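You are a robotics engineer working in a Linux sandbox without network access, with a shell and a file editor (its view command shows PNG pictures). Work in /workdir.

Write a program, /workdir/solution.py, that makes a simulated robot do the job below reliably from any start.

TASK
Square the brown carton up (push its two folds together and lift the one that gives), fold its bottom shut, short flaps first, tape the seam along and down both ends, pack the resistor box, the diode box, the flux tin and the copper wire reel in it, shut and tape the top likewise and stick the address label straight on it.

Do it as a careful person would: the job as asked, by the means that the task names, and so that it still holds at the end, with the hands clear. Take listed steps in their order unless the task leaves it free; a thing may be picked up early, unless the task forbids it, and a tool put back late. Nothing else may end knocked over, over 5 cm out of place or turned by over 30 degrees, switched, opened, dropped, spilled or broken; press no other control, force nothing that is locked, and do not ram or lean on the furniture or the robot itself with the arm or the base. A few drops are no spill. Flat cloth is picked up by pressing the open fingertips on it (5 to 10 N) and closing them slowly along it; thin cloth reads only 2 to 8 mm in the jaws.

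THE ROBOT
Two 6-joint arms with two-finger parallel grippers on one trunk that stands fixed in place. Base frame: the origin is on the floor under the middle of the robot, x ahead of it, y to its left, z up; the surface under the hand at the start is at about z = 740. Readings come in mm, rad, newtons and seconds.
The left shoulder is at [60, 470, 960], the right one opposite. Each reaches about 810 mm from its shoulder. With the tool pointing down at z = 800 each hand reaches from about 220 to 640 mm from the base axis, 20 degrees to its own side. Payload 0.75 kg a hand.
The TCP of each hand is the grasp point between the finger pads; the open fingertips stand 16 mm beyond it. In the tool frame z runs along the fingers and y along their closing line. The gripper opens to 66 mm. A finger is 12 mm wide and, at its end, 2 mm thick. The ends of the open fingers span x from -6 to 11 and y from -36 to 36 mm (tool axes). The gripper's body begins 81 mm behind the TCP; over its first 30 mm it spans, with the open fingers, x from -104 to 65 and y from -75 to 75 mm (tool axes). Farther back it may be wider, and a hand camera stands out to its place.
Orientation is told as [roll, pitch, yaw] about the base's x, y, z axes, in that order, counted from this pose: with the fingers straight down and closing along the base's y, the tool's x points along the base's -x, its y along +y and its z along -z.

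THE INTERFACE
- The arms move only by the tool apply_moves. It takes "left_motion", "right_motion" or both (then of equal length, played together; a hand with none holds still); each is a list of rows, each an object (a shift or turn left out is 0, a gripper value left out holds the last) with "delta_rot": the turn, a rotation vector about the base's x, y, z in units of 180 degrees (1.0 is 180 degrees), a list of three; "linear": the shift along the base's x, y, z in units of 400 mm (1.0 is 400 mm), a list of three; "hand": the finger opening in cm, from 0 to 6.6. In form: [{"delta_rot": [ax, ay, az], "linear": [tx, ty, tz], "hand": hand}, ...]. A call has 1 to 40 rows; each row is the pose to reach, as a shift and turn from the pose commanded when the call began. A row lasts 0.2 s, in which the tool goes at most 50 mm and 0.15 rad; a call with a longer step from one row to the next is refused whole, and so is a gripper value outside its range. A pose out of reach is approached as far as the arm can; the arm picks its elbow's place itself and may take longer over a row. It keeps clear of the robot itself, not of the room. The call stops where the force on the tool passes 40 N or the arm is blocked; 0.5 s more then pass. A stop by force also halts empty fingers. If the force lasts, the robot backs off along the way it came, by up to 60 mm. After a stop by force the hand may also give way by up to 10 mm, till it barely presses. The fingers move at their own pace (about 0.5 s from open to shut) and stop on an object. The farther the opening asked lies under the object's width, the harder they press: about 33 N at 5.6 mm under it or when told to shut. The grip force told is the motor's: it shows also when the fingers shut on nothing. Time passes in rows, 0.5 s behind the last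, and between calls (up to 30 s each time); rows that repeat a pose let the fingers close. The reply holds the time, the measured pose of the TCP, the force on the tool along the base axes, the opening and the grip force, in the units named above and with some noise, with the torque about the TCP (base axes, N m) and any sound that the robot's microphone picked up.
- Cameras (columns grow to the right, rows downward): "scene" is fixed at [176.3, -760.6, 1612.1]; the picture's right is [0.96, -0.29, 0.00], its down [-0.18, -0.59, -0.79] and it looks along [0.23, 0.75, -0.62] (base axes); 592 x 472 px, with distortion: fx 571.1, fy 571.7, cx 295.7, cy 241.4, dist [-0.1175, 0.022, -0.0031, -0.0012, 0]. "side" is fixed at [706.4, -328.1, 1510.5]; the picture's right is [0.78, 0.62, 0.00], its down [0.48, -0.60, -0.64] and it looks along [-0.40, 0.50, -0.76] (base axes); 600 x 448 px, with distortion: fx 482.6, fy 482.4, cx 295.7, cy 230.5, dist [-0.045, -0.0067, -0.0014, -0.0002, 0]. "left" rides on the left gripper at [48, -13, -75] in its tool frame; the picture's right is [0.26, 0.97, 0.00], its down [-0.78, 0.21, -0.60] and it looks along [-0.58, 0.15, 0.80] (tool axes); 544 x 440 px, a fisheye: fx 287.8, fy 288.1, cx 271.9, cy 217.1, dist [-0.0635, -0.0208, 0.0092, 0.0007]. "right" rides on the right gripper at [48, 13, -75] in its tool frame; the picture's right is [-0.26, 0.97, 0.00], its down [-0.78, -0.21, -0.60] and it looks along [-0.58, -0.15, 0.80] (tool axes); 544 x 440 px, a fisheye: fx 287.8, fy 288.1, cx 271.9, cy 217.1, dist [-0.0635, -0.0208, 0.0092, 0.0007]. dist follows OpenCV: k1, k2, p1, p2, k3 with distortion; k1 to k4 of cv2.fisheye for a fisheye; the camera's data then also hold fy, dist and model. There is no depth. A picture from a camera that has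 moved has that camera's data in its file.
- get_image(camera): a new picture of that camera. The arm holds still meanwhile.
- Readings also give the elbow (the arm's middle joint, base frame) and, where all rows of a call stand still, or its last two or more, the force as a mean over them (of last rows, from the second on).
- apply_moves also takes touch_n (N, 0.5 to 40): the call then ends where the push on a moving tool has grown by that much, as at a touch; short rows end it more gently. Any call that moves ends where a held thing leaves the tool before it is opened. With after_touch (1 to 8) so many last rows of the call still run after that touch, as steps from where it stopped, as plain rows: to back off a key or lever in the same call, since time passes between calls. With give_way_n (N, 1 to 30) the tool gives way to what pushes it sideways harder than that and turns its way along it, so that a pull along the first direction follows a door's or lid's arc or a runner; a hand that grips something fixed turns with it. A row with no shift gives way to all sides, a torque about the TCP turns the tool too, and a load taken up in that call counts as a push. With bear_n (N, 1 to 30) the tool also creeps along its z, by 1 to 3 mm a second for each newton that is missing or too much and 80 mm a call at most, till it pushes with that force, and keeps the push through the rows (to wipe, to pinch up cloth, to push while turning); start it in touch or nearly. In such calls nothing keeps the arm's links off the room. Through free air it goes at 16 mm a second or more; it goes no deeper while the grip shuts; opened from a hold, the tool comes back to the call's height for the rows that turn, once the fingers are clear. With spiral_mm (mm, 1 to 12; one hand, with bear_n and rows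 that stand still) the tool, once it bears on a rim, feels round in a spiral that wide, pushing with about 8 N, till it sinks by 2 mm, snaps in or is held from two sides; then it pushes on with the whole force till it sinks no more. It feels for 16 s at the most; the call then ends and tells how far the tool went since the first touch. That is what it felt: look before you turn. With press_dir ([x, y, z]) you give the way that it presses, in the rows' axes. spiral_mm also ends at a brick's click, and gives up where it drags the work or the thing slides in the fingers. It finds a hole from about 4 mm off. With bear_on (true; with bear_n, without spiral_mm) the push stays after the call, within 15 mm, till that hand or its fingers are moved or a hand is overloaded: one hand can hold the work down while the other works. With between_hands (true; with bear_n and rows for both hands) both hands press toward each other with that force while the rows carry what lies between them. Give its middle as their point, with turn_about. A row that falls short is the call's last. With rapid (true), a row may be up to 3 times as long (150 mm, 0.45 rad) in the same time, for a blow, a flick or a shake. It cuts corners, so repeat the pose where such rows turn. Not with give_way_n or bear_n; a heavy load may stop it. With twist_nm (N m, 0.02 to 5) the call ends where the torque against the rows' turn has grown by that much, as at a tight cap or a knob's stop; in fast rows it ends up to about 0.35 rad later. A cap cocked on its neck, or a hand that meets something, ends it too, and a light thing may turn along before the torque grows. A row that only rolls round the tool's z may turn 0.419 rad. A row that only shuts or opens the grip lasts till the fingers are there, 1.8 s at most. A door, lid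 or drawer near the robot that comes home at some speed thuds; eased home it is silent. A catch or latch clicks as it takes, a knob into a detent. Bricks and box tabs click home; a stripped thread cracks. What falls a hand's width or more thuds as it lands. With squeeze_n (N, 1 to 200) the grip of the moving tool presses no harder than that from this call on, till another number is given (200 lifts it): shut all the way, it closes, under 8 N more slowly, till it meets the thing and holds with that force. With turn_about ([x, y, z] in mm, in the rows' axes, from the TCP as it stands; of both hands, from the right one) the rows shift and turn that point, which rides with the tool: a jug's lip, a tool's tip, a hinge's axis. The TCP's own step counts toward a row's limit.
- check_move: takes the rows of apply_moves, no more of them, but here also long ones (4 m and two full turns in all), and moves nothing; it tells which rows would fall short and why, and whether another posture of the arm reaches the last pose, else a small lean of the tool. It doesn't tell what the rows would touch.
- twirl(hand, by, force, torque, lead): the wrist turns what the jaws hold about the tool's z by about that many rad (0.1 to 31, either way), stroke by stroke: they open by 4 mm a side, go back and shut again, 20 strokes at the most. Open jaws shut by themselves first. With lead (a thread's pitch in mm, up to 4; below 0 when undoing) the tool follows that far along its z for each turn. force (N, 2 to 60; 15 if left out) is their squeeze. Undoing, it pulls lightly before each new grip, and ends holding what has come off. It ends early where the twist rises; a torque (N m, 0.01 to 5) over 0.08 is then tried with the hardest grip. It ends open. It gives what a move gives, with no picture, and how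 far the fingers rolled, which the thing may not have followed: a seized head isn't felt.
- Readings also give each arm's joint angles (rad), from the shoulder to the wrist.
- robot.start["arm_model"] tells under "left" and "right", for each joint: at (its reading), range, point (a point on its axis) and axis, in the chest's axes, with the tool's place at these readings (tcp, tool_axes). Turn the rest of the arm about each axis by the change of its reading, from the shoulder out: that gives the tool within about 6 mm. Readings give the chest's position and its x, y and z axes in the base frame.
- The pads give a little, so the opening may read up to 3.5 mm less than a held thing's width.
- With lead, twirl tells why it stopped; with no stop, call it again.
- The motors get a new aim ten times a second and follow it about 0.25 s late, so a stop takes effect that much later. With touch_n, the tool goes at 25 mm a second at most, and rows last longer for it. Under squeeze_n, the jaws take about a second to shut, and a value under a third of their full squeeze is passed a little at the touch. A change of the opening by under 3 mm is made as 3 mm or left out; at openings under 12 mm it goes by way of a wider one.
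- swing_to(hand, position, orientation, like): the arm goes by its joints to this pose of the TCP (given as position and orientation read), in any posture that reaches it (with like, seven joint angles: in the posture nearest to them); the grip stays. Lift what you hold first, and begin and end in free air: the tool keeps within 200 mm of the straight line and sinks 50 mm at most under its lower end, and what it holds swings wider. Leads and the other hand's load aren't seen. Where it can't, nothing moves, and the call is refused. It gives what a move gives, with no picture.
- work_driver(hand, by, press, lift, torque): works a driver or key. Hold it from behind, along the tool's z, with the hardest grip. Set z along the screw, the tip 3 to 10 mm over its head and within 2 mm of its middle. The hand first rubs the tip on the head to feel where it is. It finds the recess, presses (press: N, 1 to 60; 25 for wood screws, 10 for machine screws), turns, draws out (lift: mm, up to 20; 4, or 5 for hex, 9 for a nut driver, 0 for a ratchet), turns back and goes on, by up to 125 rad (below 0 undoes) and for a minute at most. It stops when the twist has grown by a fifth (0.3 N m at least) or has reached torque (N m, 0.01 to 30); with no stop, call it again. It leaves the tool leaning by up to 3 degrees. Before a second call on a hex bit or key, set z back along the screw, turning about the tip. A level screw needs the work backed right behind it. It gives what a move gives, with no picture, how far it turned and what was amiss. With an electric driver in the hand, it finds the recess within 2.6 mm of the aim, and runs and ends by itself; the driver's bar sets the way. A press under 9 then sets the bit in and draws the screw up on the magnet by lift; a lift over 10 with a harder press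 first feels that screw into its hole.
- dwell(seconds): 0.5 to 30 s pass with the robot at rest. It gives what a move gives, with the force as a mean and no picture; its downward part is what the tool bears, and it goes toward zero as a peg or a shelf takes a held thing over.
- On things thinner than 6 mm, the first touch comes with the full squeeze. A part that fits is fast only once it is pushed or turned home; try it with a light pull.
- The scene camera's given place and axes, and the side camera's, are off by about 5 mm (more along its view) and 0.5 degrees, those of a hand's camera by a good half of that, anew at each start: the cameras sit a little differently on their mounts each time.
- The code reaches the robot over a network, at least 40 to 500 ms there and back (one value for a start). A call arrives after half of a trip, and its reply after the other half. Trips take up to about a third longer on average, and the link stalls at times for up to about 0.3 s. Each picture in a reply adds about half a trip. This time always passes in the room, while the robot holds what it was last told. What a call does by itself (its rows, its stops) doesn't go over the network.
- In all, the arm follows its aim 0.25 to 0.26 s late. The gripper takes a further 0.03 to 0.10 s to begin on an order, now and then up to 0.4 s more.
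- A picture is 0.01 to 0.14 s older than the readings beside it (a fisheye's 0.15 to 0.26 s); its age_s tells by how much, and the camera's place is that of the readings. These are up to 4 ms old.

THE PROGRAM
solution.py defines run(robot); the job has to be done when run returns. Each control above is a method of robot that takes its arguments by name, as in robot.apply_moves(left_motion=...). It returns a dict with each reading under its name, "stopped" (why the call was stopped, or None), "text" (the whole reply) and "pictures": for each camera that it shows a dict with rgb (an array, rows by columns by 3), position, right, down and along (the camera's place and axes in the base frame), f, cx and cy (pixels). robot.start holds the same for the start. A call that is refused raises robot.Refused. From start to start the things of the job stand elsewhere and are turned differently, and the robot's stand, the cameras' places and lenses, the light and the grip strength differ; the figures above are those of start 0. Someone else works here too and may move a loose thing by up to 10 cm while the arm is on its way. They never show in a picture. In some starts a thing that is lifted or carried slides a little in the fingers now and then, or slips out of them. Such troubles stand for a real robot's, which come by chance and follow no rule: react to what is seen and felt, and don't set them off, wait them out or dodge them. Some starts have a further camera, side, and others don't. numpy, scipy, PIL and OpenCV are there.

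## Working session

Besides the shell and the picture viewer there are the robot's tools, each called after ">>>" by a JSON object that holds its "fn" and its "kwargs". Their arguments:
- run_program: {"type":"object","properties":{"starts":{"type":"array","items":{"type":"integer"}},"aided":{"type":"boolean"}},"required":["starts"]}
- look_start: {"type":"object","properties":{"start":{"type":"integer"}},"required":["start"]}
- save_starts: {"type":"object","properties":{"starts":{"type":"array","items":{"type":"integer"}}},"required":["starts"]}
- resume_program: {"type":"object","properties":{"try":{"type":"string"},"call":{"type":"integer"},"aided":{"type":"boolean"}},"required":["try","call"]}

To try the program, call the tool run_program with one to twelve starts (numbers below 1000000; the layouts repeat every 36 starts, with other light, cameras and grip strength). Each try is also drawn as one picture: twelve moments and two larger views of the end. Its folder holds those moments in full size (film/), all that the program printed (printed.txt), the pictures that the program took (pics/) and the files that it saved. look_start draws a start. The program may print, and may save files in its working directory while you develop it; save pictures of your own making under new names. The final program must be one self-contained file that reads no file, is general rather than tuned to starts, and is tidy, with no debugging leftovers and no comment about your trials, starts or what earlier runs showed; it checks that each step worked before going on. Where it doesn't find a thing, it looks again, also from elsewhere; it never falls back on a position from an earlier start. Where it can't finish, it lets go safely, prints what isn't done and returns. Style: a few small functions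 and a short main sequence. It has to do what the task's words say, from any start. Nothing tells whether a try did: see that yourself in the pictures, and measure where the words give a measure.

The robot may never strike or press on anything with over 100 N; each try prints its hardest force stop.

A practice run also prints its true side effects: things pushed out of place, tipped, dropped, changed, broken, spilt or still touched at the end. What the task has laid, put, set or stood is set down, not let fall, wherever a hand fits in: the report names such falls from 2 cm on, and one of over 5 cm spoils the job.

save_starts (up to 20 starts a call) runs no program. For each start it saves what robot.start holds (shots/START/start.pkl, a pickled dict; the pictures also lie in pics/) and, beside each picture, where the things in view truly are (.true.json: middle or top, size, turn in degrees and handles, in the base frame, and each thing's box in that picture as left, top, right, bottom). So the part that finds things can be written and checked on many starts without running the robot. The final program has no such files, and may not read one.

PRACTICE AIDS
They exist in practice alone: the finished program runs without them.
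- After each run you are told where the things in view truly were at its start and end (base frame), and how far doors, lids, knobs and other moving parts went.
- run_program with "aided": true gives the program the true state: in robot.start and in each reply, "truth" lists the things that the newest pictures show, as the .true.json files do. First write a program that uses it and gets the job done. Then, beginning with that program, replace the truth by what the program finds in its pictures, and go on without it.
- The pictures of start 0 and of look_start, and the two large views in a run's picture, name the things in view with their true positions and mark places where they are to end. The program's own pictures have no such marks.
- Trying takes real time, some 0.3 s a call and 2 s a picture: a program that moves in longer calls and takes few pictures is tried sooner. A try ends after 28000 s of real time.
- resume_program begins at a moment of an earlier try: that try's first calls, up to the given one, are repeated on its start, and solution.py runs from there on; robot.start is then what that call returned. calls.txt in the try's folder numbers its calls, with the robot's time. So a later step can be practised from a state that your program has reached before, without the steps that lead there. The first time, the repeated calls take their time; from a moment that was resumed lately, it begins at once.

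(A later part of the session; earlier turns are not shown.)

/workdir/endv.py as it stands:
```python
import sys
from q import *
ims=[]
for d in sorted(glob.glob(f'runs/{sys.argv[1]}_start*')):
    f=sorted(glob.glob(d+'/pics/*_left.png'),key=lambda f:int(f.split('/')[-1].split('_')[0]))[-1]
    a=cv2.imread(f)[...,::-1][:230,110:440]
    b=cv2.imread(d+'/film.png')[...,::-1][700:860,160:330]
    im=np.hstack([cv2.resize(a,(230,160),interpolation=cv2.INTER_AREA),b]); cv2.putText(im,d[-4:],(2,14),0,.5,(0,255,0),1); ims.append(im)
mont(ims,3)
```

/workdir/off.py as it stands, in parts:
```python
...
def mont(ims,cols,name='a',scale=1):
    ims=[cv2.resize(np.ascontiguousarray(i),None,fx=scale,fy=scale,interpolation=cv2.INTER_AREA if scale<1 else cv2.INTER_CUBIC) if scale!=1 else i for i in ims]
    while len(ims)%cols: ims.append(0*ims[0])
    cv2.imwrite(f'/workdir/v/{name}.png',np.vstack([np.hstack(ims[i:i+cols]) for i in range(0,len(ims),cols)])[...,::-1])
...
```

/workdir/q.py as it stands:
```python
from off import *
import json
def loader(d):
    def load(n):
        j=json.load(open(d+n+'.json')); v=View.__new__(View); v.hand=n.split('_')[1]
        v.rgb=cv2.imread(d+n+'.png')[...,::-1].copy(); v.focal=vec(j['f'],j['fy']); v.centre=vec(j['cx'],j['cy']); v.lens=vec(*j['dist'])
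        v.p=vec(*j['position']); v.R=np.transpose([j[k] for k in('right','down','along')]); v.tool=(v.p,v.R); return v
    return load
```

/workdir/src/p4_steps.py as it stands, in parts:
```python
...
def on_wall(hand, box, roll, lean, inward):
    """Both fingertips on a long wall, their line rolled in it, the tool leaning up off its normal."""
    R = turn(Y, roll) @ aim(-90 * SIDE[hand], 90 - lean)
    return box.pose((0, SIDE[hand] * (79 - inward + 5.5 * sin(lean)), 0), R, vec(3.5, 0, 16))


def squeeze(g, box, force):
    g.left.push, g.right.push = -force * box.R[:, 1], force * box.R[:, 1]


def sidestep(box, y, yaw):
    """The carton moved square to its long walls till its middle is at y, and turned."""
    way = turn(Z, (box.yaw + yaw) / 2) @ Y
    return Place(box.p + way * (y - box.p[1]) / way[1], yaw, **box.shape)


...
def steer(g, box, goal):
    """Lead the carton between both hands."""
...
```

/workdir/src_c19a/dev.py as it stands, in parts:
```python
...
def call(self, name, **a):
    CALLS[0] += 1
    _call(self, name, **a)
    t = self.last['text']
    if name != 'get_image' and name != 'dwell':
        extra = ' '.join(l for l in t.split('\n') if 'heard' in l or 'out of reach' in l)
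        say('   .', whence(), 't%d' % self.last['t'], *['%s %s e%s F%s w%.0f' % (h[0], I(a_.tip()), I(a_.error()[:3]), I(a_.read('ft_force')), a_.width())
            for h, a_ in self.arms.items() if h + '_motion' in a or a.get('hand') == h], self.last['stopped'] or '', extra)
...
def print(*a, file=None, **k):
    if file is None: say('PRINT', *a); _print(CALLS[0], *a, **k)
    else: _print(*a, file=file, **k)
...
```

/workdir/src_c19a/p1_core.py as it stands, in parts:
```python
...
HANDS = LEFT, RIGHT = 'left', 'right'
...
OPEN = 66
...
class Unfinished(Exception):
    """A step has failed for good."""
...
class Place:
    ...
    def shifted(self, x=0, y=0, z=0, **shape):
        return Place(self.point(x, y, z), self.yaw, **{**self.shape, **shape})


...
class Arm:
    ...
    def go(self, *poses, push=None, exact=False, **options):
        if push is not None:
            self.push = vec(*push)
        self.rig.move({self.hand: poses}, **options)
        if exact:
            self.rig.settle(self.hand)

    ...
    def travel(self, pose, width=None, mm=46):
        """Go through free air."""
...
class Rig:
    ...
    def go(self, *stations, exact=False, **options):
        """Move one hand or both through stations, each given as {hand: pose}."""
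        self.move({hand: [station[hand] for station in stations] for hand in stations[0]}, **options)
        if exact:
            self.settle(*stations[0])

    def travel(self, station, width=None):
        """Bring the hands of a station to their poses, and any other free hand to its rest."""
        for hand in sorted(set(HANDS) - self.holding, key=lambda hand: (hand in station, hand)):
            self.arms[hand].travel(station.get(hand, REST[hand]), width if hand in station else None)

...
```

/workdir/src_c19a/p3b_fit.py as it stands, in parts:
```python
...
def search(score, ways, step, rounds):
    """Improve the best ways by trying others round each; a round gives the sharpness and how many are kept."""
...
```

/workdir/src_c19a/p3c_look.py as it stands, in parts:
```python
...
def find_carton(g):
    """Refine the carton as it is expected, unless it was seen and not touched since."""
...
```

```bash
cd /workdir; sed -n 425,462p runs/126_start4056/calls.txt | tr '\n' ';'; python3 - <<'E'
from q import *
d='runs/126_start4056/'
ns=sorted(glob.glob(d+'pics/*.png'),key=lambda f:int(f.split('/')[-1].split('_')[0]))[-2:]
ims=[cv2.imread(f)[...,::-1][:400,30:510] for f in ns]
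F=cv2.imread(d+'film.png')[...,::-1]
mont(ims+[F[600:1000,80:560]],3,scale=0.85)
E
```

```text
425 835.5 s swing_to;426 836.6 s apply_moves;427 839.2 s apply_moves;428 840.0 s swing_to;429 841.4 s apply_moves;430 843.9 s apply_moves;431 846.9 s apply_moves;432 851.5 s apply_moves;433 852.6 s dwell;434 852.7 s get_image;435 853.8 s dwell;436 853.9 s get_image;437 858.2 s apply_moves;438 862.8 s apply_moves;439 864.0 s apply_moves;440 864.9 s apply_moves;441 866.5 s apply_moves;442 867.3 s swing_to;443 868.1 s swing_to;444 868.9 s swing_to;445 870.1 s apply_moves;446 872.7 s apply_moves;447 873.5 s swing_to;448 874.8 s apply_moves;449 877.4 s apply_moves;450 880.4 s apply_moves;451 885.0 s apply_moves;452 886.1 s dwell;453 886.2 s get_image;454 887.3 s dwell;455 887.4 s get_image;456 891.7 s apply_moves;457 896.3 s apply_moves;458 897.5 s apply_moves;459 898.5 s apply_moves;460 900.1 s apply_moves;461 900.9 s swing_to;462 901.6 s swing_to;
```

View /workdir/v/a.png

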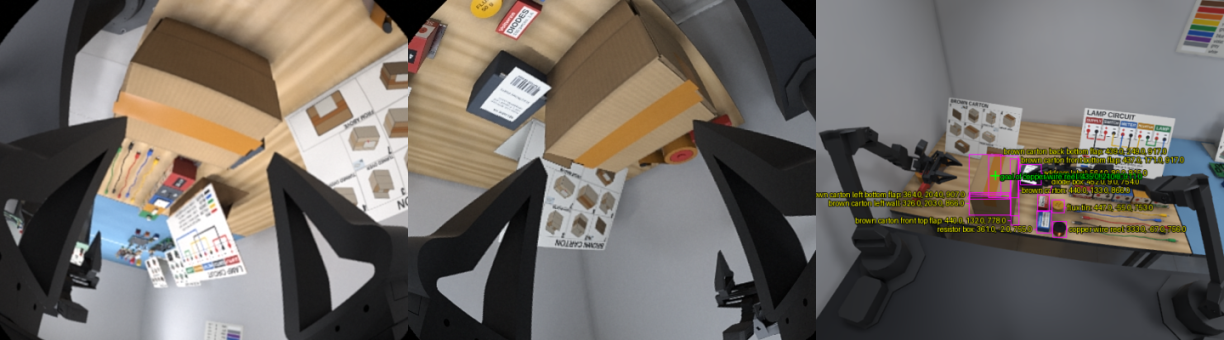

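```bash
cd /workdir; python3 mk.py stop=9 quit=3; grep -n "STOP\b" src/dev.py | head
```

```text
155:            if k == STOP: break
```

>>> {"fn": "run_program", "kwargs": {"starts": [4056,4063,4005,4050,4053,4064], "aided": true}}

```text
start 4056: the program ran to its end; ended at 938 s after 502 calls; force stops 1, the hardest at 40 N; side effects: pc carton is still touched; picture: runs/127_start4056/film.png
truly, at the start (base frame, mm): resistor box middle [359.0, 74.0, 755.0], turned -103.0 degrees; brown carton inside top [445.0, 395.0, 818.0], turned -90.0 degrees; diode box middle [467.0, 33.0, 754.0], turned -85.0 degrees; flux tin middle [447.0, -55.0, 753.0], turned 159.0 degrees; copper wire reel middle [333.0, -67.0, 756.0], turned -12.0 degrees; address label middle [558.0, 74.0, 815.0], turned -93.0 degrees; brown carton left bottom flap middle [405.0, 430.0, 748.0], turned to 0.0 degrees (shut 90.0, open 0.0); brown carton front bottom flap middle [401.0, 395.0, 742.0], turned to 0.0 degrees (shut 90.0, open 0.0); brown carton back bottom flap middle [401.0, 245.0, 751.0], turned to 0.0 degrees (shut 90.0, open 0.0); brown carton left wall middle [490.0, 430.0, 748.0], turned to 2.0 degrees (shut 90.0, open 0.0); brown carton right bottom flap middle [405.0, 210.0, 744.0], turned to -0.0 degrees (shut 90.0, open 0.0); brown carton back wall middle [490.0, 245.0, 751.0], turned to 178.0 degrees (shut 90.0, open 0.0); brown carton right wall middle [490.0, 210.0, 744.0], turned to 2.0 degrees (shut 90.0, open 0.0); brown carton left top flap middle [575.0, 430.0, 748.0], turned to 0.0 degrees (shut 90.0, open 0.0); brown carton front top flap middle [579.0, 395.0, 742.0], turned to 0.0 degrees (shut 90.0, open 0.0); red tape gun middle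 [491.0, 591.0, 769.0], turned 1.0 degrees
truly, at the end (base frame, mm): brown carton middle [417.0, 121.0, 866.0], turned 0.0 degrees; resistor box middle [365.0, -11.0, 755.0], turned 0.0 degrees; brown carton inside top [416.0, 198.0, 911.0], turned 0.0 degrees; diode box middle [461.0, 10.0, 754.0], turned -31.0 degrees; flux tin middle [447.0, -55.0, 753.0], turned 159.0 degrees; copper wire reel middle [333.0, -67.0, 756.0], turned -12.0 degrees; address label middle [558.0, 74.0, 815.0], turned -94.0 degrees; brown carton back wall middle [423.0, 275.0, 866.0], turned to 92.6 degrees (shut 90.0, open 0.0); brown carton front bottom flap middle [417.0, 159.0, 917.0], turned to 90.4 degrees (shut 90.0, open 0.0); brown carton back bottom flap middle [423.0, 237.0, 917.0], turned to 90.2 degrees (shut 90.0, open 0.0); brown carton left bottom flap middle [346.0, 196.0, 908.0], turned to 97.5 degrees (shut 90.0, open 0.0); brown carton back top flap middle [423.0, 274.0, 778.0], turned to 1.3 degrees (shut 90.0, open 0.0); brown carton front top flap middle [417.0, 121.0, 778.0], turned to -0.3 degrees (shut 90.0, open 0.0); brown carton left wall middle [308.0, 198.0, 866.0], turned to 87.4 degrees (shut 90.0, open 0.0); brown carton right bottom flap middle [494.0, 200.0, 909.0], turned to 96.8 degrees (shut 90.0, open 0.0); brown carton left top flap middle [308.0, 198.0, 782.0], turned to 0.0 degrees (shut 90.0, open 0.0)
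truly, parts that move: brown carton left bottom flap turns from 90 (shut) to 0 (open) degrees: 0 at the start, 0 to 163.3 on the way, 97.5 at the end; brown carton front bottom flap turns from 90 (shut) to 0 (open) degrees: 0 at the start, -1.5 to 90.5 on the way, 90.4 at the end; brown carton back bottom flap turns from 90 (shut) to 0 (open) degrees: 0 at the start, -6.9 to 90.5 on the way, 90.2 at the end; brown carton left wall turns from 90 (shut) to 0 (open) degrees: 2 at the start, 2 to 135 on the way, 87.4 at the end; brown carton right bottom flap turns from 90 (shut) to 0 (open) degrees: -0 at the start, -0 to 162.4 on the way, 96.8 at the end; brown carton back wall turns from 90 (shut) to 0 (open) degrees: 178 at the start, 45 to 178 on the way, 92.6 at the end; brown carton right wall turns from 90 (shut) to 0 (open) degrees: 2 at the start, 2 to 135 on the way, 87.4 at the end; brown carton left top flap turns from 90 (shut) to 0 (open) degrees: 0 at the start, 0 to 0 on the way, 0 at the end
103 move the resistor box out of the way: a finger comes down on it
373 tape the seam: stopped in row 5 (left hand): the held thing left the tool; the commanded pose is now the measured one
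397 bare [ 0  1  2  3  4  5  6  8 13 14 15 16 17 18]
454 rips [3, 1, 2, 5, 2, 2]
483 bare []
502 tip the carton over: stopped in row 6 (right hand): the force on the tool passed its limit at 40 N (the readings are from after the stop); the commanded pose is now the measured one
502 Not done: QUIT stage 8

start 4063: the program ran to its end; ended at 876 s after 458 calls; force stops 0; side effects: none; picture: runs/127_start4063/film.png
truly, at the start (base frame, mm): resistor box middle [322.0, 62.0, 755.0], turned 128.0 degrees; brown carton inside top [340.0, 382.0, 818.0], turned -100.0 degrees; diode box middle [412.0, 45.0, 754.0], turned -89.0 degrees; flux tin middle [540.0, 206.0, 753.0], turned -61.0 degrees; copper wire reel middle [398.0, -35.0, 756.0], turned 98.0 degrees; address label middle [521.0, 40.0, 815.0], turned -92.0 degrees; brown carton right wall middle [353.0, 192.0, 744.0], turned to 2.0 degrees (shut 90.0, open 0.0); brown carton right bottom flap middle [270.0, 206.0, 744.0], turned to -0.0 degrees (shut 90.0, open 0.0); black banana plug middle [329.0, -142.0, 746.0], turned 90.0 degrees; brown carton back wall middle [359.0, 226.0, 751.0], turned to 178.0 degrees (shut 90.0, open 0.0); brown carton back bottom flap middle [272.0, 241.0, 751.0], turned to 0.0 degrees (shut 90.0, open 0.0); blue banana plug middle [391.0, -139.0, 746.0], turned 90.0 degrees; brown carton right top flap middle [437.0, 177.0, 744.0], turned to -0.0 degrees (shut 90.0, open 0.0); green banana plug middle [298.0, -175.0, 746.0], turned 90.0 degrees; red banana plug middle [360.0, -177.0, 746.0], turned 90.0 degrees; brown carton back top flap middle [447.0, 211.0, 751.0], turned to 0.0 degrees (shut 90.0, open 0.0)
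truly, at the end (base frame, mm): brown carton middle [398.0, 124.0, 853.0], turned 90.0 degrees; resistor box middle [319.0, -35.0, 755.0], turned 89.0 degrees; diode box middle [605.0, 142.0, 754.0], turned -30.0 degrees; flux tin middle [423.0, 23.0, 753.0], turned -31.0 degrees; copper wire reel middle [398.0, -35.0, 756.0], turned 98.0 degrees; address label middle [521.0, 40.0, 815.0], turned -92.0 degrees; brown carton left top flap middle [313.0, 196.0, 965.0], turned to 0.0 degrees (shut 90.0, open 0.0); brown carton left wall middle [398.0, 196.0, 965.0], turned to 87.5 degrees (shut 90.0, open 0.0); brown carton front top flap middle [309.0, 123.0, 853.0], turned to -0.9 degrees (shut 90.0, open 0.0); brown carton left bottom flap middle [440.0, 196.0, 927.0], turned to 97.2 degrees (shut 90.0, open 0.0); brown carton back top flap middle [309.0, 278.0, 854.0], turned to -0.2 degrees (shut 90.0, open 0.0); brown carton back wall middle [398.0, 278.0, 854.0], turned to 92.5 degrees (shut 90.0, open 0.0); brown carton front bottom flap middle [448.0, 162.0, 855.0], turned to 90.5 degrees (shut 90.0, open 0.0); brown carton back bottom flap middle [449.0, 240.0, 852.0], turned to 90.1 degrees (shut 90.0, open 0.0); black banana plug middle [329.0, -142.0, 746.0], turned 90.0 degrees; brown carton right top flap middle [313.0, 206.0, 742.0], turned to 0.3 degrees (shut 90.0, open 0.0)
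truly, parts that move: brown carton right wall turns from 90 (shut) to 0 (open) degrees: 2 at the start, 2 to 135 on the way, 87.4 at the end; brown carton right bottom flap turns from 90 (shut) to 0 (open) degrees: -0 at the start, -0 to 164 on the way, 95.4 at the end; brown carton back wall turns from 90 (shut) to 0 (open) degrees: 178 at the start, 45 to 178 on the way, 92.5 at the end; brown carton back bottom flap turns from 90 (shut) to 0 (open) degrees: 0 at the start, -8 to 90.5 on the way, 90.1 at the end; brown carton right top flap turns from 90 (shut) to 0 (open) degrees: -0 at the start, -0 to 0.3 on the way, 0.3 at the end; brown carton back top flap turns from 90 (shut) to 0 (open) degrees: 0 at the start, -0.8 to 1.8 on the way, -0.2 at the end; brown carton left bottom flap turns from 90 (shut) to 0 (open) degrees: 0 at the start, 0 to 165.1 on the way, 97.2 at the end; brown carton left wall turns from 90 (shut) to 0 (open) degrees: 2 at the start, 2 to 135 on the way, 87.5 at the end
404 rips [2, 6, 1, 2, 5, 2, 2]
432 bare []

start 4005: the program ran to its end; ended at 1176 s after 625 calls; force stops 0; side effects: none; picture: runs/127_start4005/film.png
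truly, at the start (base frame, mm): resistor box middle [339.0, 12.0, 755.0], turned -132.0 degrees; brown carton inside top [381.0, 337.0, 818.0], turned -78.0 degrees; diode box middle [473.0, 32.0, 754.0], turned 82.0 degrees; flux tin middle [453.0, -99.0, 753.0], turned 80.0 degrees; copper wire reel middle [326.0, -86.0, 756.0], turned -91.0 degrees; address label middle [573.0, -23.0, 815.0], turned -107.0 degrees; brown carton left bottom flap middle [334.0, 363.0, 748.0], turned to 0.0 degrees (shut 90.0, open 0.0); brown carton front bottom flap middle [338.0, 328.0, 742.0], turned to 0.0 degrees (shut 90.0, open 0.0); brown carton left wall middle [417.0, 381.0, 748.0], turned to 2.0 degrees (shut 90.0, open 0.0); black banana plug middle [329.0, -191.0, 746.0], turned 90.0 degrees; blue banana plug middle [391.0, -188.0, 746.0], turned 90.0 degrees; brown carton right bottom flap middle [380.0, 148.0, 744.0], turned to -0.0 degrees (shut 90.0, open 0.0); brown carton back bottom flap middle [369.0, 181.0, 751.0], turned to 0.0 degrees (shut 90.0, open 0.0); brown carton left top flap middle [500.0, 399.0, 748.0], turned to 0.0 degrees (shut 90.0, open 0.0); red banana plug middle [360.0, -226.0, 746.0], turned 90.0 degrees; green banana plug middle [298.0, -224.0, 746.0], turned 90.0 degrees
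truly, at the end (base frame, mm): brown carton middle [389.0, 116.0, 853.0], turned 89.0 degrees; resistor box middle [389.0, -57.0, 755.0], turned -90.0 degrees; diode box middle [472.0, 29.0, 754.0], turned 84.0 degrees; flux tin middle [453.0, -99.0, 753.0], turned 80.0 degrees; copper wire reel middle [326.0, -86.0, 756.0], turned -91.0 degrees; address label middle [573.0, -23.0, 815.0], turned -107.0 degrees; brown carton left top flap middle [306.0, 190.0, 965.0], turned to 0.0 degrees (shut 90.0, open 0.0); brown carton left wall middle [391.0, 188.0, 965.0], turned to 87.5 degrees (shut 90.0, open 0.0); brown carton front top flap middle [300.0, 118.0, 853.0], turned to -0.4 degrees (shut 90.0, open 0.0); brown carton back top flap middle [304.0, 271.0, 854.0], turned to 0.3 degrees (shut 90.0, open 0.0); brown carton back wall middle [393.0, 270.0, 854.0], turned to 92.5 degrees (shut 90.0, open 0.0); brown carton front bottom flap middle [440.0, 153.0, 855.0], turned to 90.4 degrees (shut 90.0, open 0.0); brown carton back bottom flap middle [442.0, 230.0, 852.0], turned to 90.1 degrees (shut 90.0, open 0.0); brown carton right top flap middle [306.0, 199.0, 742.0], turned to 0.4 degrees (shut 90.0, open 0.0); brown carton right bottom flap middle [435.0, 196.0, 780.0], turned to 94.3 degrees (shut 90.0, open 0.0); black banana plug middle [329.0, -191.0, 746.0], turned 90.0 degrees
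truly, parts that move: brown carton left bottom flap turns from 90 (shut) to 0 (open) degrees: 0 at the start, 0 to 163.7 on the way, 95.7 at the end; brown carton front bottom flap turns from 90 (shut) to 0 (open) degrees: 0 at the start, -1.2 to 90.5 on the way, 90.4 at the end; brown carton left wall turns from 90 (shut) to 0 (open) degrees: 2 at the start, 2 to 135 on the way, 87.5 at the end; brown carton right bottom flap turns from 90 (shut) to 0 (open) degrees: -0 at the start, -0 to 164 on the way, 94.3 at the end; brown carton back bottom flap turns from 90 (shut) to 0 (open) degrees: 0 at the start, -6.6 to 90.5 on the way, 90.1 at the end; brown carton left top flap turns from 90 (shut) to 0 (open) degrees: 0 at the start, 0 to 0 on the way, 0 at the end; brown carton right wall turns from 90 (shut) to 0 (open) degrees: 2 at the start, 2 to 135 on the way, 87.5 at the end; brown carton back wall turns from 90 (shut) to 0 (open) degrees: 178 at the start, 45 to 178 on the way, 92.5 at the end
372 tape the seam: the tape gun is not to be seen
405 bare [16 17 18]
470 tape the seam: the tape gun is not to be seen
504 bare [16 17 18]
568 rips [2, 6, 1, 2, 5, 2, 2]
596 bare []

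start 4050: the program ran to its end; ended at 884 s after 395 calls; force stops 0; side effects: none; picture: runs/127_start4050/film.png
truly, at the start (base frame, mm): resistor box middle [325.0, 7.0, 755.0], turned -105.0 degrees; brown carton inside top [364.0, 343.0, 818.0], turned -98.0 degrees; diode box middle [444.0, 5.0, 754.0], turned 0.0 degrees; flux tin middle [417.0, -90.0, 753.0], turned -132.0 degrees; copper wire reel middle [336.0, -118.0, 756.0], turned -172.0 degrees; address label middle [542.0, -64.0, 815.0], turned -73.0 degrees; brown carton left wall middle [413.0, 372.0, 748.0], turned to 2.0 degrees (shut 90.0, open 0.0); brown carton left bottom flap middle [329.0, 383.0, 748.0], turned to 0.0 degrees (shut 90.0, open 0.0); brown carton front bottom flap middle [320.0, 349.0, 742.0], turned to 0.0 degrees (shut 90.0, open 0.0); brown carton left top flap middle [497.0, 360.0, 748.0], turned to 0.0 degrees (shut 90.0, open 0.0); brown carton front top flap middle [496.0, 324.0, 742.0], turned to 0.0 degrees (shut 90.0, open 0.0); brown carton back wall middle [387.0, 188.0, 751.0], turned to 178.0 degrees (shut 90.0, open 0.0); brown carton back bottom flap middle [299.0, 201.0, 751.0], turned to 0.0 degrees (shut 90.0, open 0.0); brown carton back top flap middle [475.0, 176.0, 751.0], turned to 0.0 degrees (shut 90.0, open 0.0); brown carton right wall middle [382.0, 153.0, 744.0], turned to 2.0 degrees (shut 90.0, open 0.0); brown carton right bottom flap middle [298.0, 165.0, 744.0], turned to -0.0 degrees (shut 90.0, open 0.0)
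truly, at the end (base frame, mm): brown carton middle [385.0, 122.0, 853.0], turned 89.0 degrees; resistor box middle [345.0, -46.0, 755.0], turned -31.0 degrees; diode box middle [444.0, 5.0, 754.0], turned 0.0 degrees; flux tin middle [417.0, -90.0, 753.0], turned -132.0 degrees; copper wire reel middle [336.0, -118.0, 756.0], turned -172.0 degrees; address label middle [542.0, -64.0, 815.0], turned -73.0 degrees; brown carton left top flap middle [300.0, 195.0, 965.0], turned to 0.0 degrees (shut 90.0, open 0.0); brown carton left wall middle [385.0, 195.0, 965.0], turned to 87.6 degrees (shut 90.0, open 0.0); brown carton front top flap middle [296.0, 123.0, 853.0], turned to -0.6 degrees (shut 90.0, open 0.0); brown carton left bottom flap middle [427.0, 194.0, 927.0], turned to 98.0 degrees (shut 90.0, open 0.0); brown carton back top flap middle [297.0, 277.0, 854.0], turned to 0.2 degrees (shut 90.0, open 0.0); brown carton back wall middle [386.0, 276.0, 854.0], turned to 92.4 degrees (shut 90.0, open 0.0); brown carton front bottom flap middle [435.0, 160.0, 855.0], turned to 90.4 degrees (shut 90.0, open 0.0); brown carton back bottom flap middle [436.0, 237.0, 852.0], turned to 90.2 degrees (shut 90.0, open 0.0); brown carton right top flap middle [300.0, 205.0, 742.0], turned to 0.0 degrees (shut 90.0, open 0.0); black banana plug middle [329.0, -192.0, 746.0], turned 90.0 degrees
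truly, parts that move: brown carton left wall turns from 90 (shut) to 0 (open) degrees: 2 at the start, 2 to 135 on the way, 87.6 at the end; brown carton left bottom flap turns from 90 (shut) to 0 (open) degrees: 0 at the start, 0 to 165.9 on the way, 98 at the end; brown carton front bottom flap turns from 90 (shut) to 0 (open) degrees: 0 at the start, -1.2 to 90.6 on the way, 90.4 at the end; brown carton left top flap turns from 90 (shut) to 0 (open) degrees: 0 at the start, 0 to 0 on the way, 0 at the end; brown carton front top flap turns from 90 (shut) to 0 (open) degrees: 0 at the start, -0.7 to 4.1 on the way, -0.6 at the end; brown carton back wall turns from 90 (shut) to 0 (open) degrees: 178 at the start, 45 to 178 on the way, 92.4 at the end; brown carton back bottom flap turns from 90 (shut) to 0 (open) degrees: 0 at the start, -8.4 to 90.6 on the way, 90.2 at the end; brown carton back top flap turns from 90 (shut) to 0 (open) degrees: 0 at the start, -2.9 to 1.3 on the way, 0.2 at the end
335 rips [4, 1, 2, 5, 2, 3]
363 bare []

start 4053: the program ran to its end; ended at 1199 s after 518 calls; force stops 1, the hardest at 48 N; side effects: none; picture: runs/127_start4053/film.png
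truly, at the start (base frame, mm): resistor box middle [304.0, 42.0, 755.0], turned -77.0 degrees; brown carton inside top [454.0, 350.0, 818.0], turned -116.0 degrees; diode box middle [466.0, -55.0, 754.0], turned 100.0 degrees; flux tin middle [580.0, 101.0, 753.0], turned 154.0 degrees; copper wire reel middle [313.0, -117.0, 756.0], turned 109.0 degrees; address label middle [560.0, -24.0, 815.0], turned -110.0 degrees; blue banana plug middle [391.0, -188.0, 746.0], turned 90.0 degrees; black banana plug middle [329.0, -191.0, 746.0], turned 90.0 degrees; brown carton front bottom flap middle [414.0, 369.0, 742.0], turned to 0.0 degrees (shut 90.0, open 0.0); brown carton back bottom flap middle [350.0, 234.0, 751.0], turned to 0.0 degrees (shut 90.0, open 0.0); brown carton left bottom flap middle [433.0, 399.0, 748.0], turned to 0.0 degrees (shut 90.0, open 0.0); red banana plug middle [360.0, -226.0, 746.0], turned 90.0 degrees; green banana plug middle [298.0, -224.0, 746.0], turned 90.0 degrees; yellow banana plug middle [422.0, -222.0, 746.0], turned 90.0 degrees; brown carton right bottom flap middle [338.0, 200.0, 744.0], turned to -0.0 degrees (shut 90.0, open 0.0); label feeder middle [584.0, -33.0, 777.0], turned -110.0 degrees
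truly, at the end (base frame, mm): brown carton middle [407.0, 124.0, 853.0], turned 91.0 degrees; resistor box middle [388.0, -122.0, 755.0], turned -89.0 degrees; diode box middle [451.0, -81.0, 754.0], turned -60.0 degrees; flux tin middle [471.0, -12.0, 753.0], turned -176.0 degrees; copper wire reel middle [313.0, -117.0, 756.0], turned 109.0 degrees; address label middle [560.0, -24.0, 815.0], turned -110.0 degrees; brown carton left top flap middle [321.0, 194.0, 965.0], turned to 0.0 degrees (shut 90.0, open 0.0); brown carton left wall middle [406.0, 196.0, 965.0], turned to 87.5 degrees (shut 90.0, open 0.0); brown carton front top flap middle [319.0, 121.0, 853.0], turned to -1.4 degrees (shut 90.0, open 0.0); brown carton left bottom flap middle [450.0, 197.0, 927.0], turned to 94.0 degrees (shut 90.0, open 0.0); brown carton back top flap middle [315.0, 275.0, 854.0], turned to -0.0 degrees (shut 90.0, open 0.0); brown carton back wall middle [404.0, 277.0, 854.0], turned to 92.5 degrees (shut 90.0, open 0.0); brown carton front bottom flap middle [457.0, 163.0, 855.0], turned to 90.4 degrees (shut 90.0, open 0.0); brown carton back bottom flap middle [455.0, 240.0, 852.0], turned to 90.1 degrees (shut 90.0, open 0.0); brown carton right top flap middle [321.0, 203.0, 742.0], turned to 0.3 degrees (shut 90.0, open 0.0); brown carton right bottom flap middle [447.0, 206.0, 780.0], turned to 97.7 degrees (shut 90.0, open 0.0)
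truly, parts that move: brown carton front bottom flap turns from 90 (shut) to 0 (open) degrees: 0 at the start, -1.5 to 90.4 on the way, 90.4 at the end; brown carton back bottom flap turns from 90 (shut) to 0 (open) degrees: 0 at the start, -7.7 to 90.6 on the way, 90.1 at the end; brown carton left bottom flap turns from 90 (shut) to 0 (open) degrees: 0 at the start, 0 to 159.1 on the way, 94 at the end; brown carton right bottom flap turns from 90 (shut) to 0 (open) degrees: -0 at the start, -0 to 165.4 on the way, 97.7 at the end; brown carton right wall turns from 90 (shut) to 0 (open) degrees: 2 at the start, 2 to 135 on the way, 87.5 at the end; brown carton right top flap turns from 90 (shut) to 0 (open) degrees: -0 at the start, -0 to 0.3 on the way, 0.3 at the end; brown carton back wall turns from 90 (shut) to 0 (open) degrees: 178 at the start, 45 to 178 on the way, 92.5 at the end; brown carton back top flap turns from 90 (shut) to 0 (open) degrees: 0 at the start, -3 to 0.7 on the way, -0 at the end
141 move the diode box out of the way: stopped in row 2 (right hand): the force on the tool passed its limit at 48 N (the readings are from after the stop); the commanded pose is now the measured one
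459 rips [4, 1, 3, 5, 2, 2]
490 bare []

start 4064: the program ran to its end; ended at 878 s after 404 calls; force stops 0; side effects: none; picture: runs/127_start4064/film.png
truly, at the start (base frame, mm): resistor box middle [368.0, 70.0, 755.0], turned 3.0 degrees; brown carton inside top [375.0, 388.0, 818.0], turned -84.0 degrees; diode box middle [467.0, 76.0, 754.0], turned -118.0 degrees; flux tin middle [430.0, -46.0, 753.0], turned 23.0 degrees; copper wire reel middle [313.0, -57.0, 756.0], turned -19.0 degrees; address label middle [575.0, 7.0, 815.0], turned -104.0 degrees; brown carton left bottom flap middle [332.0, 419.0, 748.0], turned to 0.0 degrees (shut 90.0, open 0.0); brown carton left wall middle [416.0, 427.0, 748.0], turned to 2.0 degrees (shut 90.0, open 0.0); brown carton front bottom flap middle [331.0, 384.0, 742.0], turned to 0.0 degrees (shut 90.0, open 0.0); brown carton left top flap middle [501.0, 436.0, 748.0], turned to 0.0 degrees (shut 90.0, open 0.0); brown carton front top flap middle [508.0, 401.0, 742.0], turned to 0.0 degrees (shut 90.0, open 0.0); red tape gun middle [470.0, 600.0, 769.0], turned -3.0 degrees; brown carton back bottom flap middle [346.0, 235.0, 751.0], turned to 0.0 degrees (shut 90.0, open 0.0); brown carton back wall middle [434.0, 243.0, 751.0], turned to 178.0 degrees (shut 90.0, open 0.0); brown carton right bottom flap middle [353.0, 200.0, 744.0], turned to -0.0 degrees (shut 90.0, open 0.0); brown carton back top flap middle [523.0, 252.0, 751.0], turned to 0.0 degrees (shut 90.0, open 0.0)
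truly, at the end (base frame, mm): brown carton middle [397.0, 128.0, 853.0], turned 91.0 degrees; resistor box middle [382.0, 4.0, 755.0], turned -148.0 degrees; diode box middle [464.0, 20.0, 754.0], turned -60.0 degrees; flux tin middle [430.0, -46.0, 753.0], turned 23.0 degrees; copper wire reel middle [313.0, -57.0, 756.0], turned -19.0 degrees; address label middle [575.0, 7.0, 815.0], turned -104.0 degrees; brown carton left top flap middle [311.0, 199.0, 965.0], turned to 0.0 degrees (shut 90.0, open 0.0); brown carton left wall middle [396.0, 200.0, 965.0], turned to 87.5 degrees (shut 90.0, open 0.0); brown carton front top flap middle [308.0, 126.0, 853.0], turned to -1.4 degrees (shut 90.0, open 0.0); brown carton back top flap middle [305.0, 280.0, 854.0], turned to 0.0 degrees (shut 90.0, open 0.0); brown carton back wall middle [394.0, 282.0, 854.0], turned to 92.5 degrees (shut 90.0, open 0.0); brown carton front bottom flap middle [446.0, 167.0, 855.0], turned to 90.5 degrees (shut 90.0, open 0.0); brown carton back bottom flap middle [445.0, 245.0, 852.0], turned to 90.1 degrees (shut 90.0, open 0.0); black banana plug middle [329.0, -142.0, 746.0], turned 90.0 degrees; brown carton right top flap middle [311.0, 208.0, 742.0], turned to 0.5 degrees (shut 90.0, open 0.0); green banana plug middle [298.0, -175.0, 746.0], turned 90.0 degrees
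truly, parts that move: brown carton left bottom flap turns from 90 (shut) to 0 (open) degrees: 0 at the start, 0 to 169.1 on the way, 98.6 at the end; brown carton left wall turns from 90 (shut) to 0 (open) degrees: 2 at the start, 2 to 135 on the way, 87.5 at the end; brown carton front bottom flap turns from 90 (shut) to 0 (open) degrees: 0 at the start, 0 to 90.6 on the way, 90.5 at the end; brown carton left top flap turns from 90 (shut) to 0 (open) degrees: 0 at the start, 0 to 0 on the way, 0 at the end; brown carton front top flap turns from 90 (shut) to 0 (open) degrees: 0 at the start, -1.4 to 5.5 on the way, -1.4 at the end; brown carton back bottom flap turns from 90 (shut) to 0 (open) degrees: 0 at the start, -7.7 to 90.6 on the way, 90.1 at the end; brown carton back wall turns from 90 (shut) to 0 (open) degrees: 178 at the start, 45 to 178 on the way, 92.5 at the end; brown carton right bottom flap turns from 90 (shut) to 0 (open) degrees: -0 at the start, -0 to 165.3 on the way, 96.6 at the end
345 rips [3, 1, 2, 5, 2, 3]
376 bare []
```

```bash
cd /workdir; grep -A16 "STAGE 8" runs/127_start4056/dev.txt | cut -c1-170; echo; for s in 4063 4005 4050 4053 4064; do grep "tip_over t" runs/127_start$s/dev.txt | grep " l .* r " | cut -c19-150 | head -5 | tail -3; done; echo; grep -B7 -A2 "^141 move" runs/127_start4053/dev.txt | cut -c1-190
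```

```text
483 STAGE 8 tip_over(g) t897
484    . tip_over/steer t900 l 308,272,965 e-1,0,3 F5,-1,0 w66  
485    . tip_over/steer t905 r 448,87,970 e0,0,-2 F-6,-5,0 w66  
486    . tip_over/steer t907 l 316,259,879 e0,0,-1 F0,0,2 w66 r 437,98,878 e1,1,0 F2,2,2 w66  
487    . tip_over/steer t908 r 437,100,877 e1,-1,1 F-5,-5,1 w66  
488    . tip_over/steer t914 l 374,283,878 e-2,-3,0 F-5,6,0 w66 r 369,119,878 e2,1,1 F3,-3,-2 w66  
489    . tip_over/steer t917 l 371,325,976 e0,0,2 F0,0,-3 w66 r 371,75,981 e0,-1,-2 F-1,0,-3 w66  
490    . tip_over/find_carton t918 l 323,381,1099 e-1,1,2 F0,0,-3 w66  
491    . tip_over/find_carton t920 r 272,28,1055 e-1,0,1 F3,7,2 w66  
495 tip_over/find_carton carton TRUE 414,196,866 y-1 lstanding s87 c0 n97 f96 r90 l90 t0 GOT 411,201,866 y1 lstanding s87 c0 n99 f98 r90 l90 q89 1.0s
496    . tip_over t927 l 391,310,885 e-1,0,-2 F1,1,1 w66  
497    . tip_over t932 r 391,90,883 e1,1,1 F0,-1,1 w66  
498    . tip_over t934 l 390,292,884 e0,0,-1 F2,1,-1 w66 r 391,109,885 e1,0,-2 F-4,-5,2 w0  
499    . tip_over t935 r 392,110,884 e0,-1,0 F-5,-5,2 w0  
500    . tip_over t936 l 392,284,885 e-1,-7,-2 F0,0,1 w66 r 388,124,886 e4,1,-2 F1,1,0 w0 stopped in row 6 (right hand): the force on the tool passed its limit at 40 N (t
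501    . tip_over t937 l 391,284,885 e0,0,0 F-1,0,0 w66  
502    . tip_over t938 r 388,124,886 e0,0,0 F2,0,-1 w0  

t859 l 413,279,919 e0,-3,-47 F-1,13,-2 w66 r 417,121,926 e-4,3,-54 F-3,-15,4 w0  
t861 l 417,279,880 e-3,-3,-8 F-7,17,14 w64 r 422,121,890 e-9,3,-17 F-5,-26,10 w0  
t863 l 414,293,874 e0,1,-2 F-3,-1,3 w66 r 414,106,872 e0,0,0 F4,6,-4 w0  
t1158 l 412,277,937 e1,-1,-65 F-1,12,-1 w66 r 414,123,943 e-1,1,-71 F-1,-11,4 w0  
t1161 l 415,278,879 e-1,-2,-7 F-8,16,14 w64 r 419,124,887 e-6,0,-14 F-5,-22,9 w0  
t1162 l 414,294,872 e0,0,0 F-4,-1,3 w66 r 412,107,874 e1,-1,-2 F4,6,-4 w0  
t864 l 414,278,918 e0,-2,-47 F-2,15,-2 w66 r 418,121,925 e-5,3,-53 F-3,-17,4 w0  
t867 l 414,279,878 e-1,-3,-6 F-10,18,14 w64 r 422,120,886 e-8,4,-13 F-3,-22,8 w0  
t868 l 413,293,872 e0,1,0 F-4,0,2 w66 r 414,105,873 e-1,1,-1 F5,5,-5 w0  
t1178 l 413,280,920 e0,-4,-48 F-2,14,-2 w66 r 417,120,925 e-4,4,-53 F-4,-18,5 w0  
t1180 l 415,280,876 e-1,-4,-4 F-7,16,11 w64 r 421,121,887 e-7,3,-14 F-6,-25,10 w0  
t1182 l 412,293,873 e1,1,-1 F-4,-2,3 w66 r 414,107,871 e0,-1,1 F6,6,-4 w0  
t859 l 412,278,919 e1,-2,-47 F-4,12,-2 w66 r 417,121,926 e-4,3,-53 F-3,-16,5 w0  
t862 l 416,279,878 e-2,-3,-6 F-6,16,12 w64 r 420,122,886 e-7,2,-14 F-4,-23,8 w0  
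t864 l 413,294,872 e0,0,0 F-4,-2,2 w66 r 414,106,873 e0,0,-1 F5,5,-5 w0  
```

```bash
cd /workdir; cat > sq.py <<'E'
import glob,re,numpy as np
rows=[]
for f in sorted(glob.glob('runs/1*/dev.txt')):
    L=[l for l in open(f) if '. tip_over t' in l and ' l ' in l and ' r ' in l]
    for i,l in enumerate(L):
        m=re.search(r' l (\S+) e(\S+) F(\S+) w\d+ r (\S+) e(\S+) F(\S+) w(\d+)',l)
        if not m: continue
        v=[np.array(x.split(','),int) for x in m.groups()[:6]]
        if abs(v[0][2]-884)<8 and abs(v[0][1]-v[3][1])<170 and abs(v[0][0]-412)>0 and i<3 and v[4][2]>-6:
            rows.append((f.split('/')[1],v[0][0],v[0][1]-v[3][1],v[1][1],v[4][1],*v[2],*v[5])); break
A=np.array([r[1:] for r in rows]); print(len(A)); print('x gap eL eR FL(3) FR(3)'); print(A.mean(0).round(1)); print(A.std(0).round(1)); print(A.min(0),A.max(0))
for r in sorted(rows,key=lambda r:r[9])[:6]: print(r[0],*r[1:])
E
python3 sq.py; grep "tip_over t" runs/127_start4064/dev.txt | cut -c19-150
```

```text
70
x gap eL eR FL(3) FR(3)
[399.1 157.6  -4.6   0.7   3.6  18.4  -2.3  -7.3 -24.2   4.9]
[9.2 1.8 1.1 1.  1.7 2.8 1.8 1.9 3.7 0.9]
[360 153  -7  -2  -1   0  -6 -16 -34   0] [416 162  -2   3   7  26   3   1   1   7]
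107_start24 395 160 -7 1 -1 26 -2 -14 -34 7
121_start3012 389 159 -6 0 3 26 -1 -16 -34 6
107_start2 401 159 -5 0 4 20 0 -7 -27 5
108_start49 404 160 -5 3 4 20 -2 -8 -27 5
108_start62 395 159 -5 1 1 20 1 -8 -27 4
118_start2015 396 156 -4 0 5 20 -1 -7 -27 6
t840 l 408,311,885 e1,0,-1 F0,0,2 w66  
t845 r 407,92,884 e2,1,-1 F2,1,1 w66  
t846 l 409,293,883 e0,0,1 F3,0,-2 w66 r 410,110,885 e-1,0,-1 F-4,-4,2 w0  
t847 r 407,109,880 e2,1,3 F0,0,2 w0  
t849 r 408,110,881 e1,0,2 F-4,-5,3 w0  
t850 l 413,282,883 e-3,-5,1 F4,18,-4 w66 r 409,125,889 e0,0,-5 F-7,-24,4 w0  
t859 l 412,278,919 e1,-2,-47 F-4,12,-2 w66 r 417,121,926 e-4,3,-53 F-3,-16,5 w0  
t862 l 416,279,878 e-2,-3,-6 F-6,16,12 w64 r 420,122,886 e-7,2,-14 F-4,-23,8 w0  
t864 l 413,294,872 e0,0,0 F-4,-2,2 w66 r 414,106,873 e0,0,-1 F5,5,-5 w0  
t866 l 412,339,1032 e2,0,0 F-1,0,-4 w66 r 413,60,1032 e1,1,0 F4,4,-1 w0  
```

```bash
cd /workdir; cat > src/x9.py <<'E'
def expt(g):
    box = find_carton(g)
    if abs(box.yaw) > 6:
        steer(g, box, sidestep(box, 200, 0))
    box = find_carton(g).shifted(-20, 0, 14)
    def station(inward):
        return {hand: on_wall(hand, box, 0, 5, inward) for hand in HANDS}
    g.travel(station(-30))
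    g.go(station(-12), width={LEFT: OPEN, RIGHT: 0}, hold=2, exact=True)
    squeeze(g, box, 8)
    for inward in (-9, -7, -5, -3, -1, 1, 2):
        g.go(station(inward), mm=4, hold=2)
    for c in ('scene', 'right'): g.call('get_image', camera=c)
    raise Unfinished('end')
STAGES[8] = 'expt(g)'
E
python3 mk.py resume='127_start4056:8,127_start4064:8' x=x9 quit=1
```

```text
resume 127_start4056 call 483
resume 127_start4064 call 376
```

```bash
cd /workdir && ls && wc -l final_v3.py solution.py src/*.py && python3 endv.py 126
```

```text
an1.py
an10.py
an2.py
an3.py
an4.py
an5.py
an6.py
an7.py
an8.py
an9.py
b1010.pkl
b11.pkl
ba1.pkl
ba13.pkl
ba6.pkl
bb1.pkl
bb13.pkl
bb6.pkl
both.sh
cal6.pkl
calib.py
cam.py
chk.py
d.sh
e1.py
e10.py
e11.py
e12.py
e13.py
e14.py
e15.py
e16.py
e17.py
e18.py
e19.py
e2.py
e20.py
e21.py
e22.py
e23.py
e24.py
e25.py
e26.py
e27.py
e28.py
e29.py
e3.py
e30.py
e31.py
e32.py
e33.py
e34.py
e4.py
e5.py
e6.py
e7.py
e8.py
e9.py
ed.py
ed1.py
ed2.py
endv.py
final_v1.py
final_v2.py
final_v3.py
geo.py
gl.sh
lab.py
last.py
lay.py
mk.py
mk.sh
mont.py
o0.txt
o1.txt
off.py
pics
q.py
runs
shots
solution.py
sq.py
src
src_094
src_c13
src_c14
src_c15
src_c16
src_c17
src_c18a
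src_c18b
src_c19a
start0
t1.py
t10.py
t11.py
t12.py
t13.py
t14.py
t15.py
t16.py
t17.py
t18.py
t19.py
t2.py
t20.py
t21.py
t22.py
t23.py
t24.py
t25.py
t26.py
t27.py
t28.py
t29.py
t3.py
t30.py
t31.py
t32.py
t33.py
t34.py
t35.py
t36.py
t37.py
t38.py
t39.py
t4.py
t40.py
t41.py
t42.py
t43.py
t44.py
t45.py
t46.py
t47.py
t48.py
t49.py
t5.py
t6.py
t7.py
t8.py
t9.py
tipped.pkl
tr.py
up.py
v
work.py
  2070 final_v3.py
  2263 solution.py
   169 src/dev.py
   110 src/dry.py
   434 src/p1_core.py
   102 src/p2_camera.py
    82 src/p3_find.py
   346 src/p3b_fit.py
   116 src/p3c_look.py
   971 src/p4_steps.py
    19 src/p5_main.py
    13 src/x1.py
     8 src/x2.py
    40 src/x3.py
    24 src/x4.py
    17 src/x5.py
    22 src/x6.py
    17 src/x7.py
     3 src/x8.py
    15 src/x9.py
  6841 total
```

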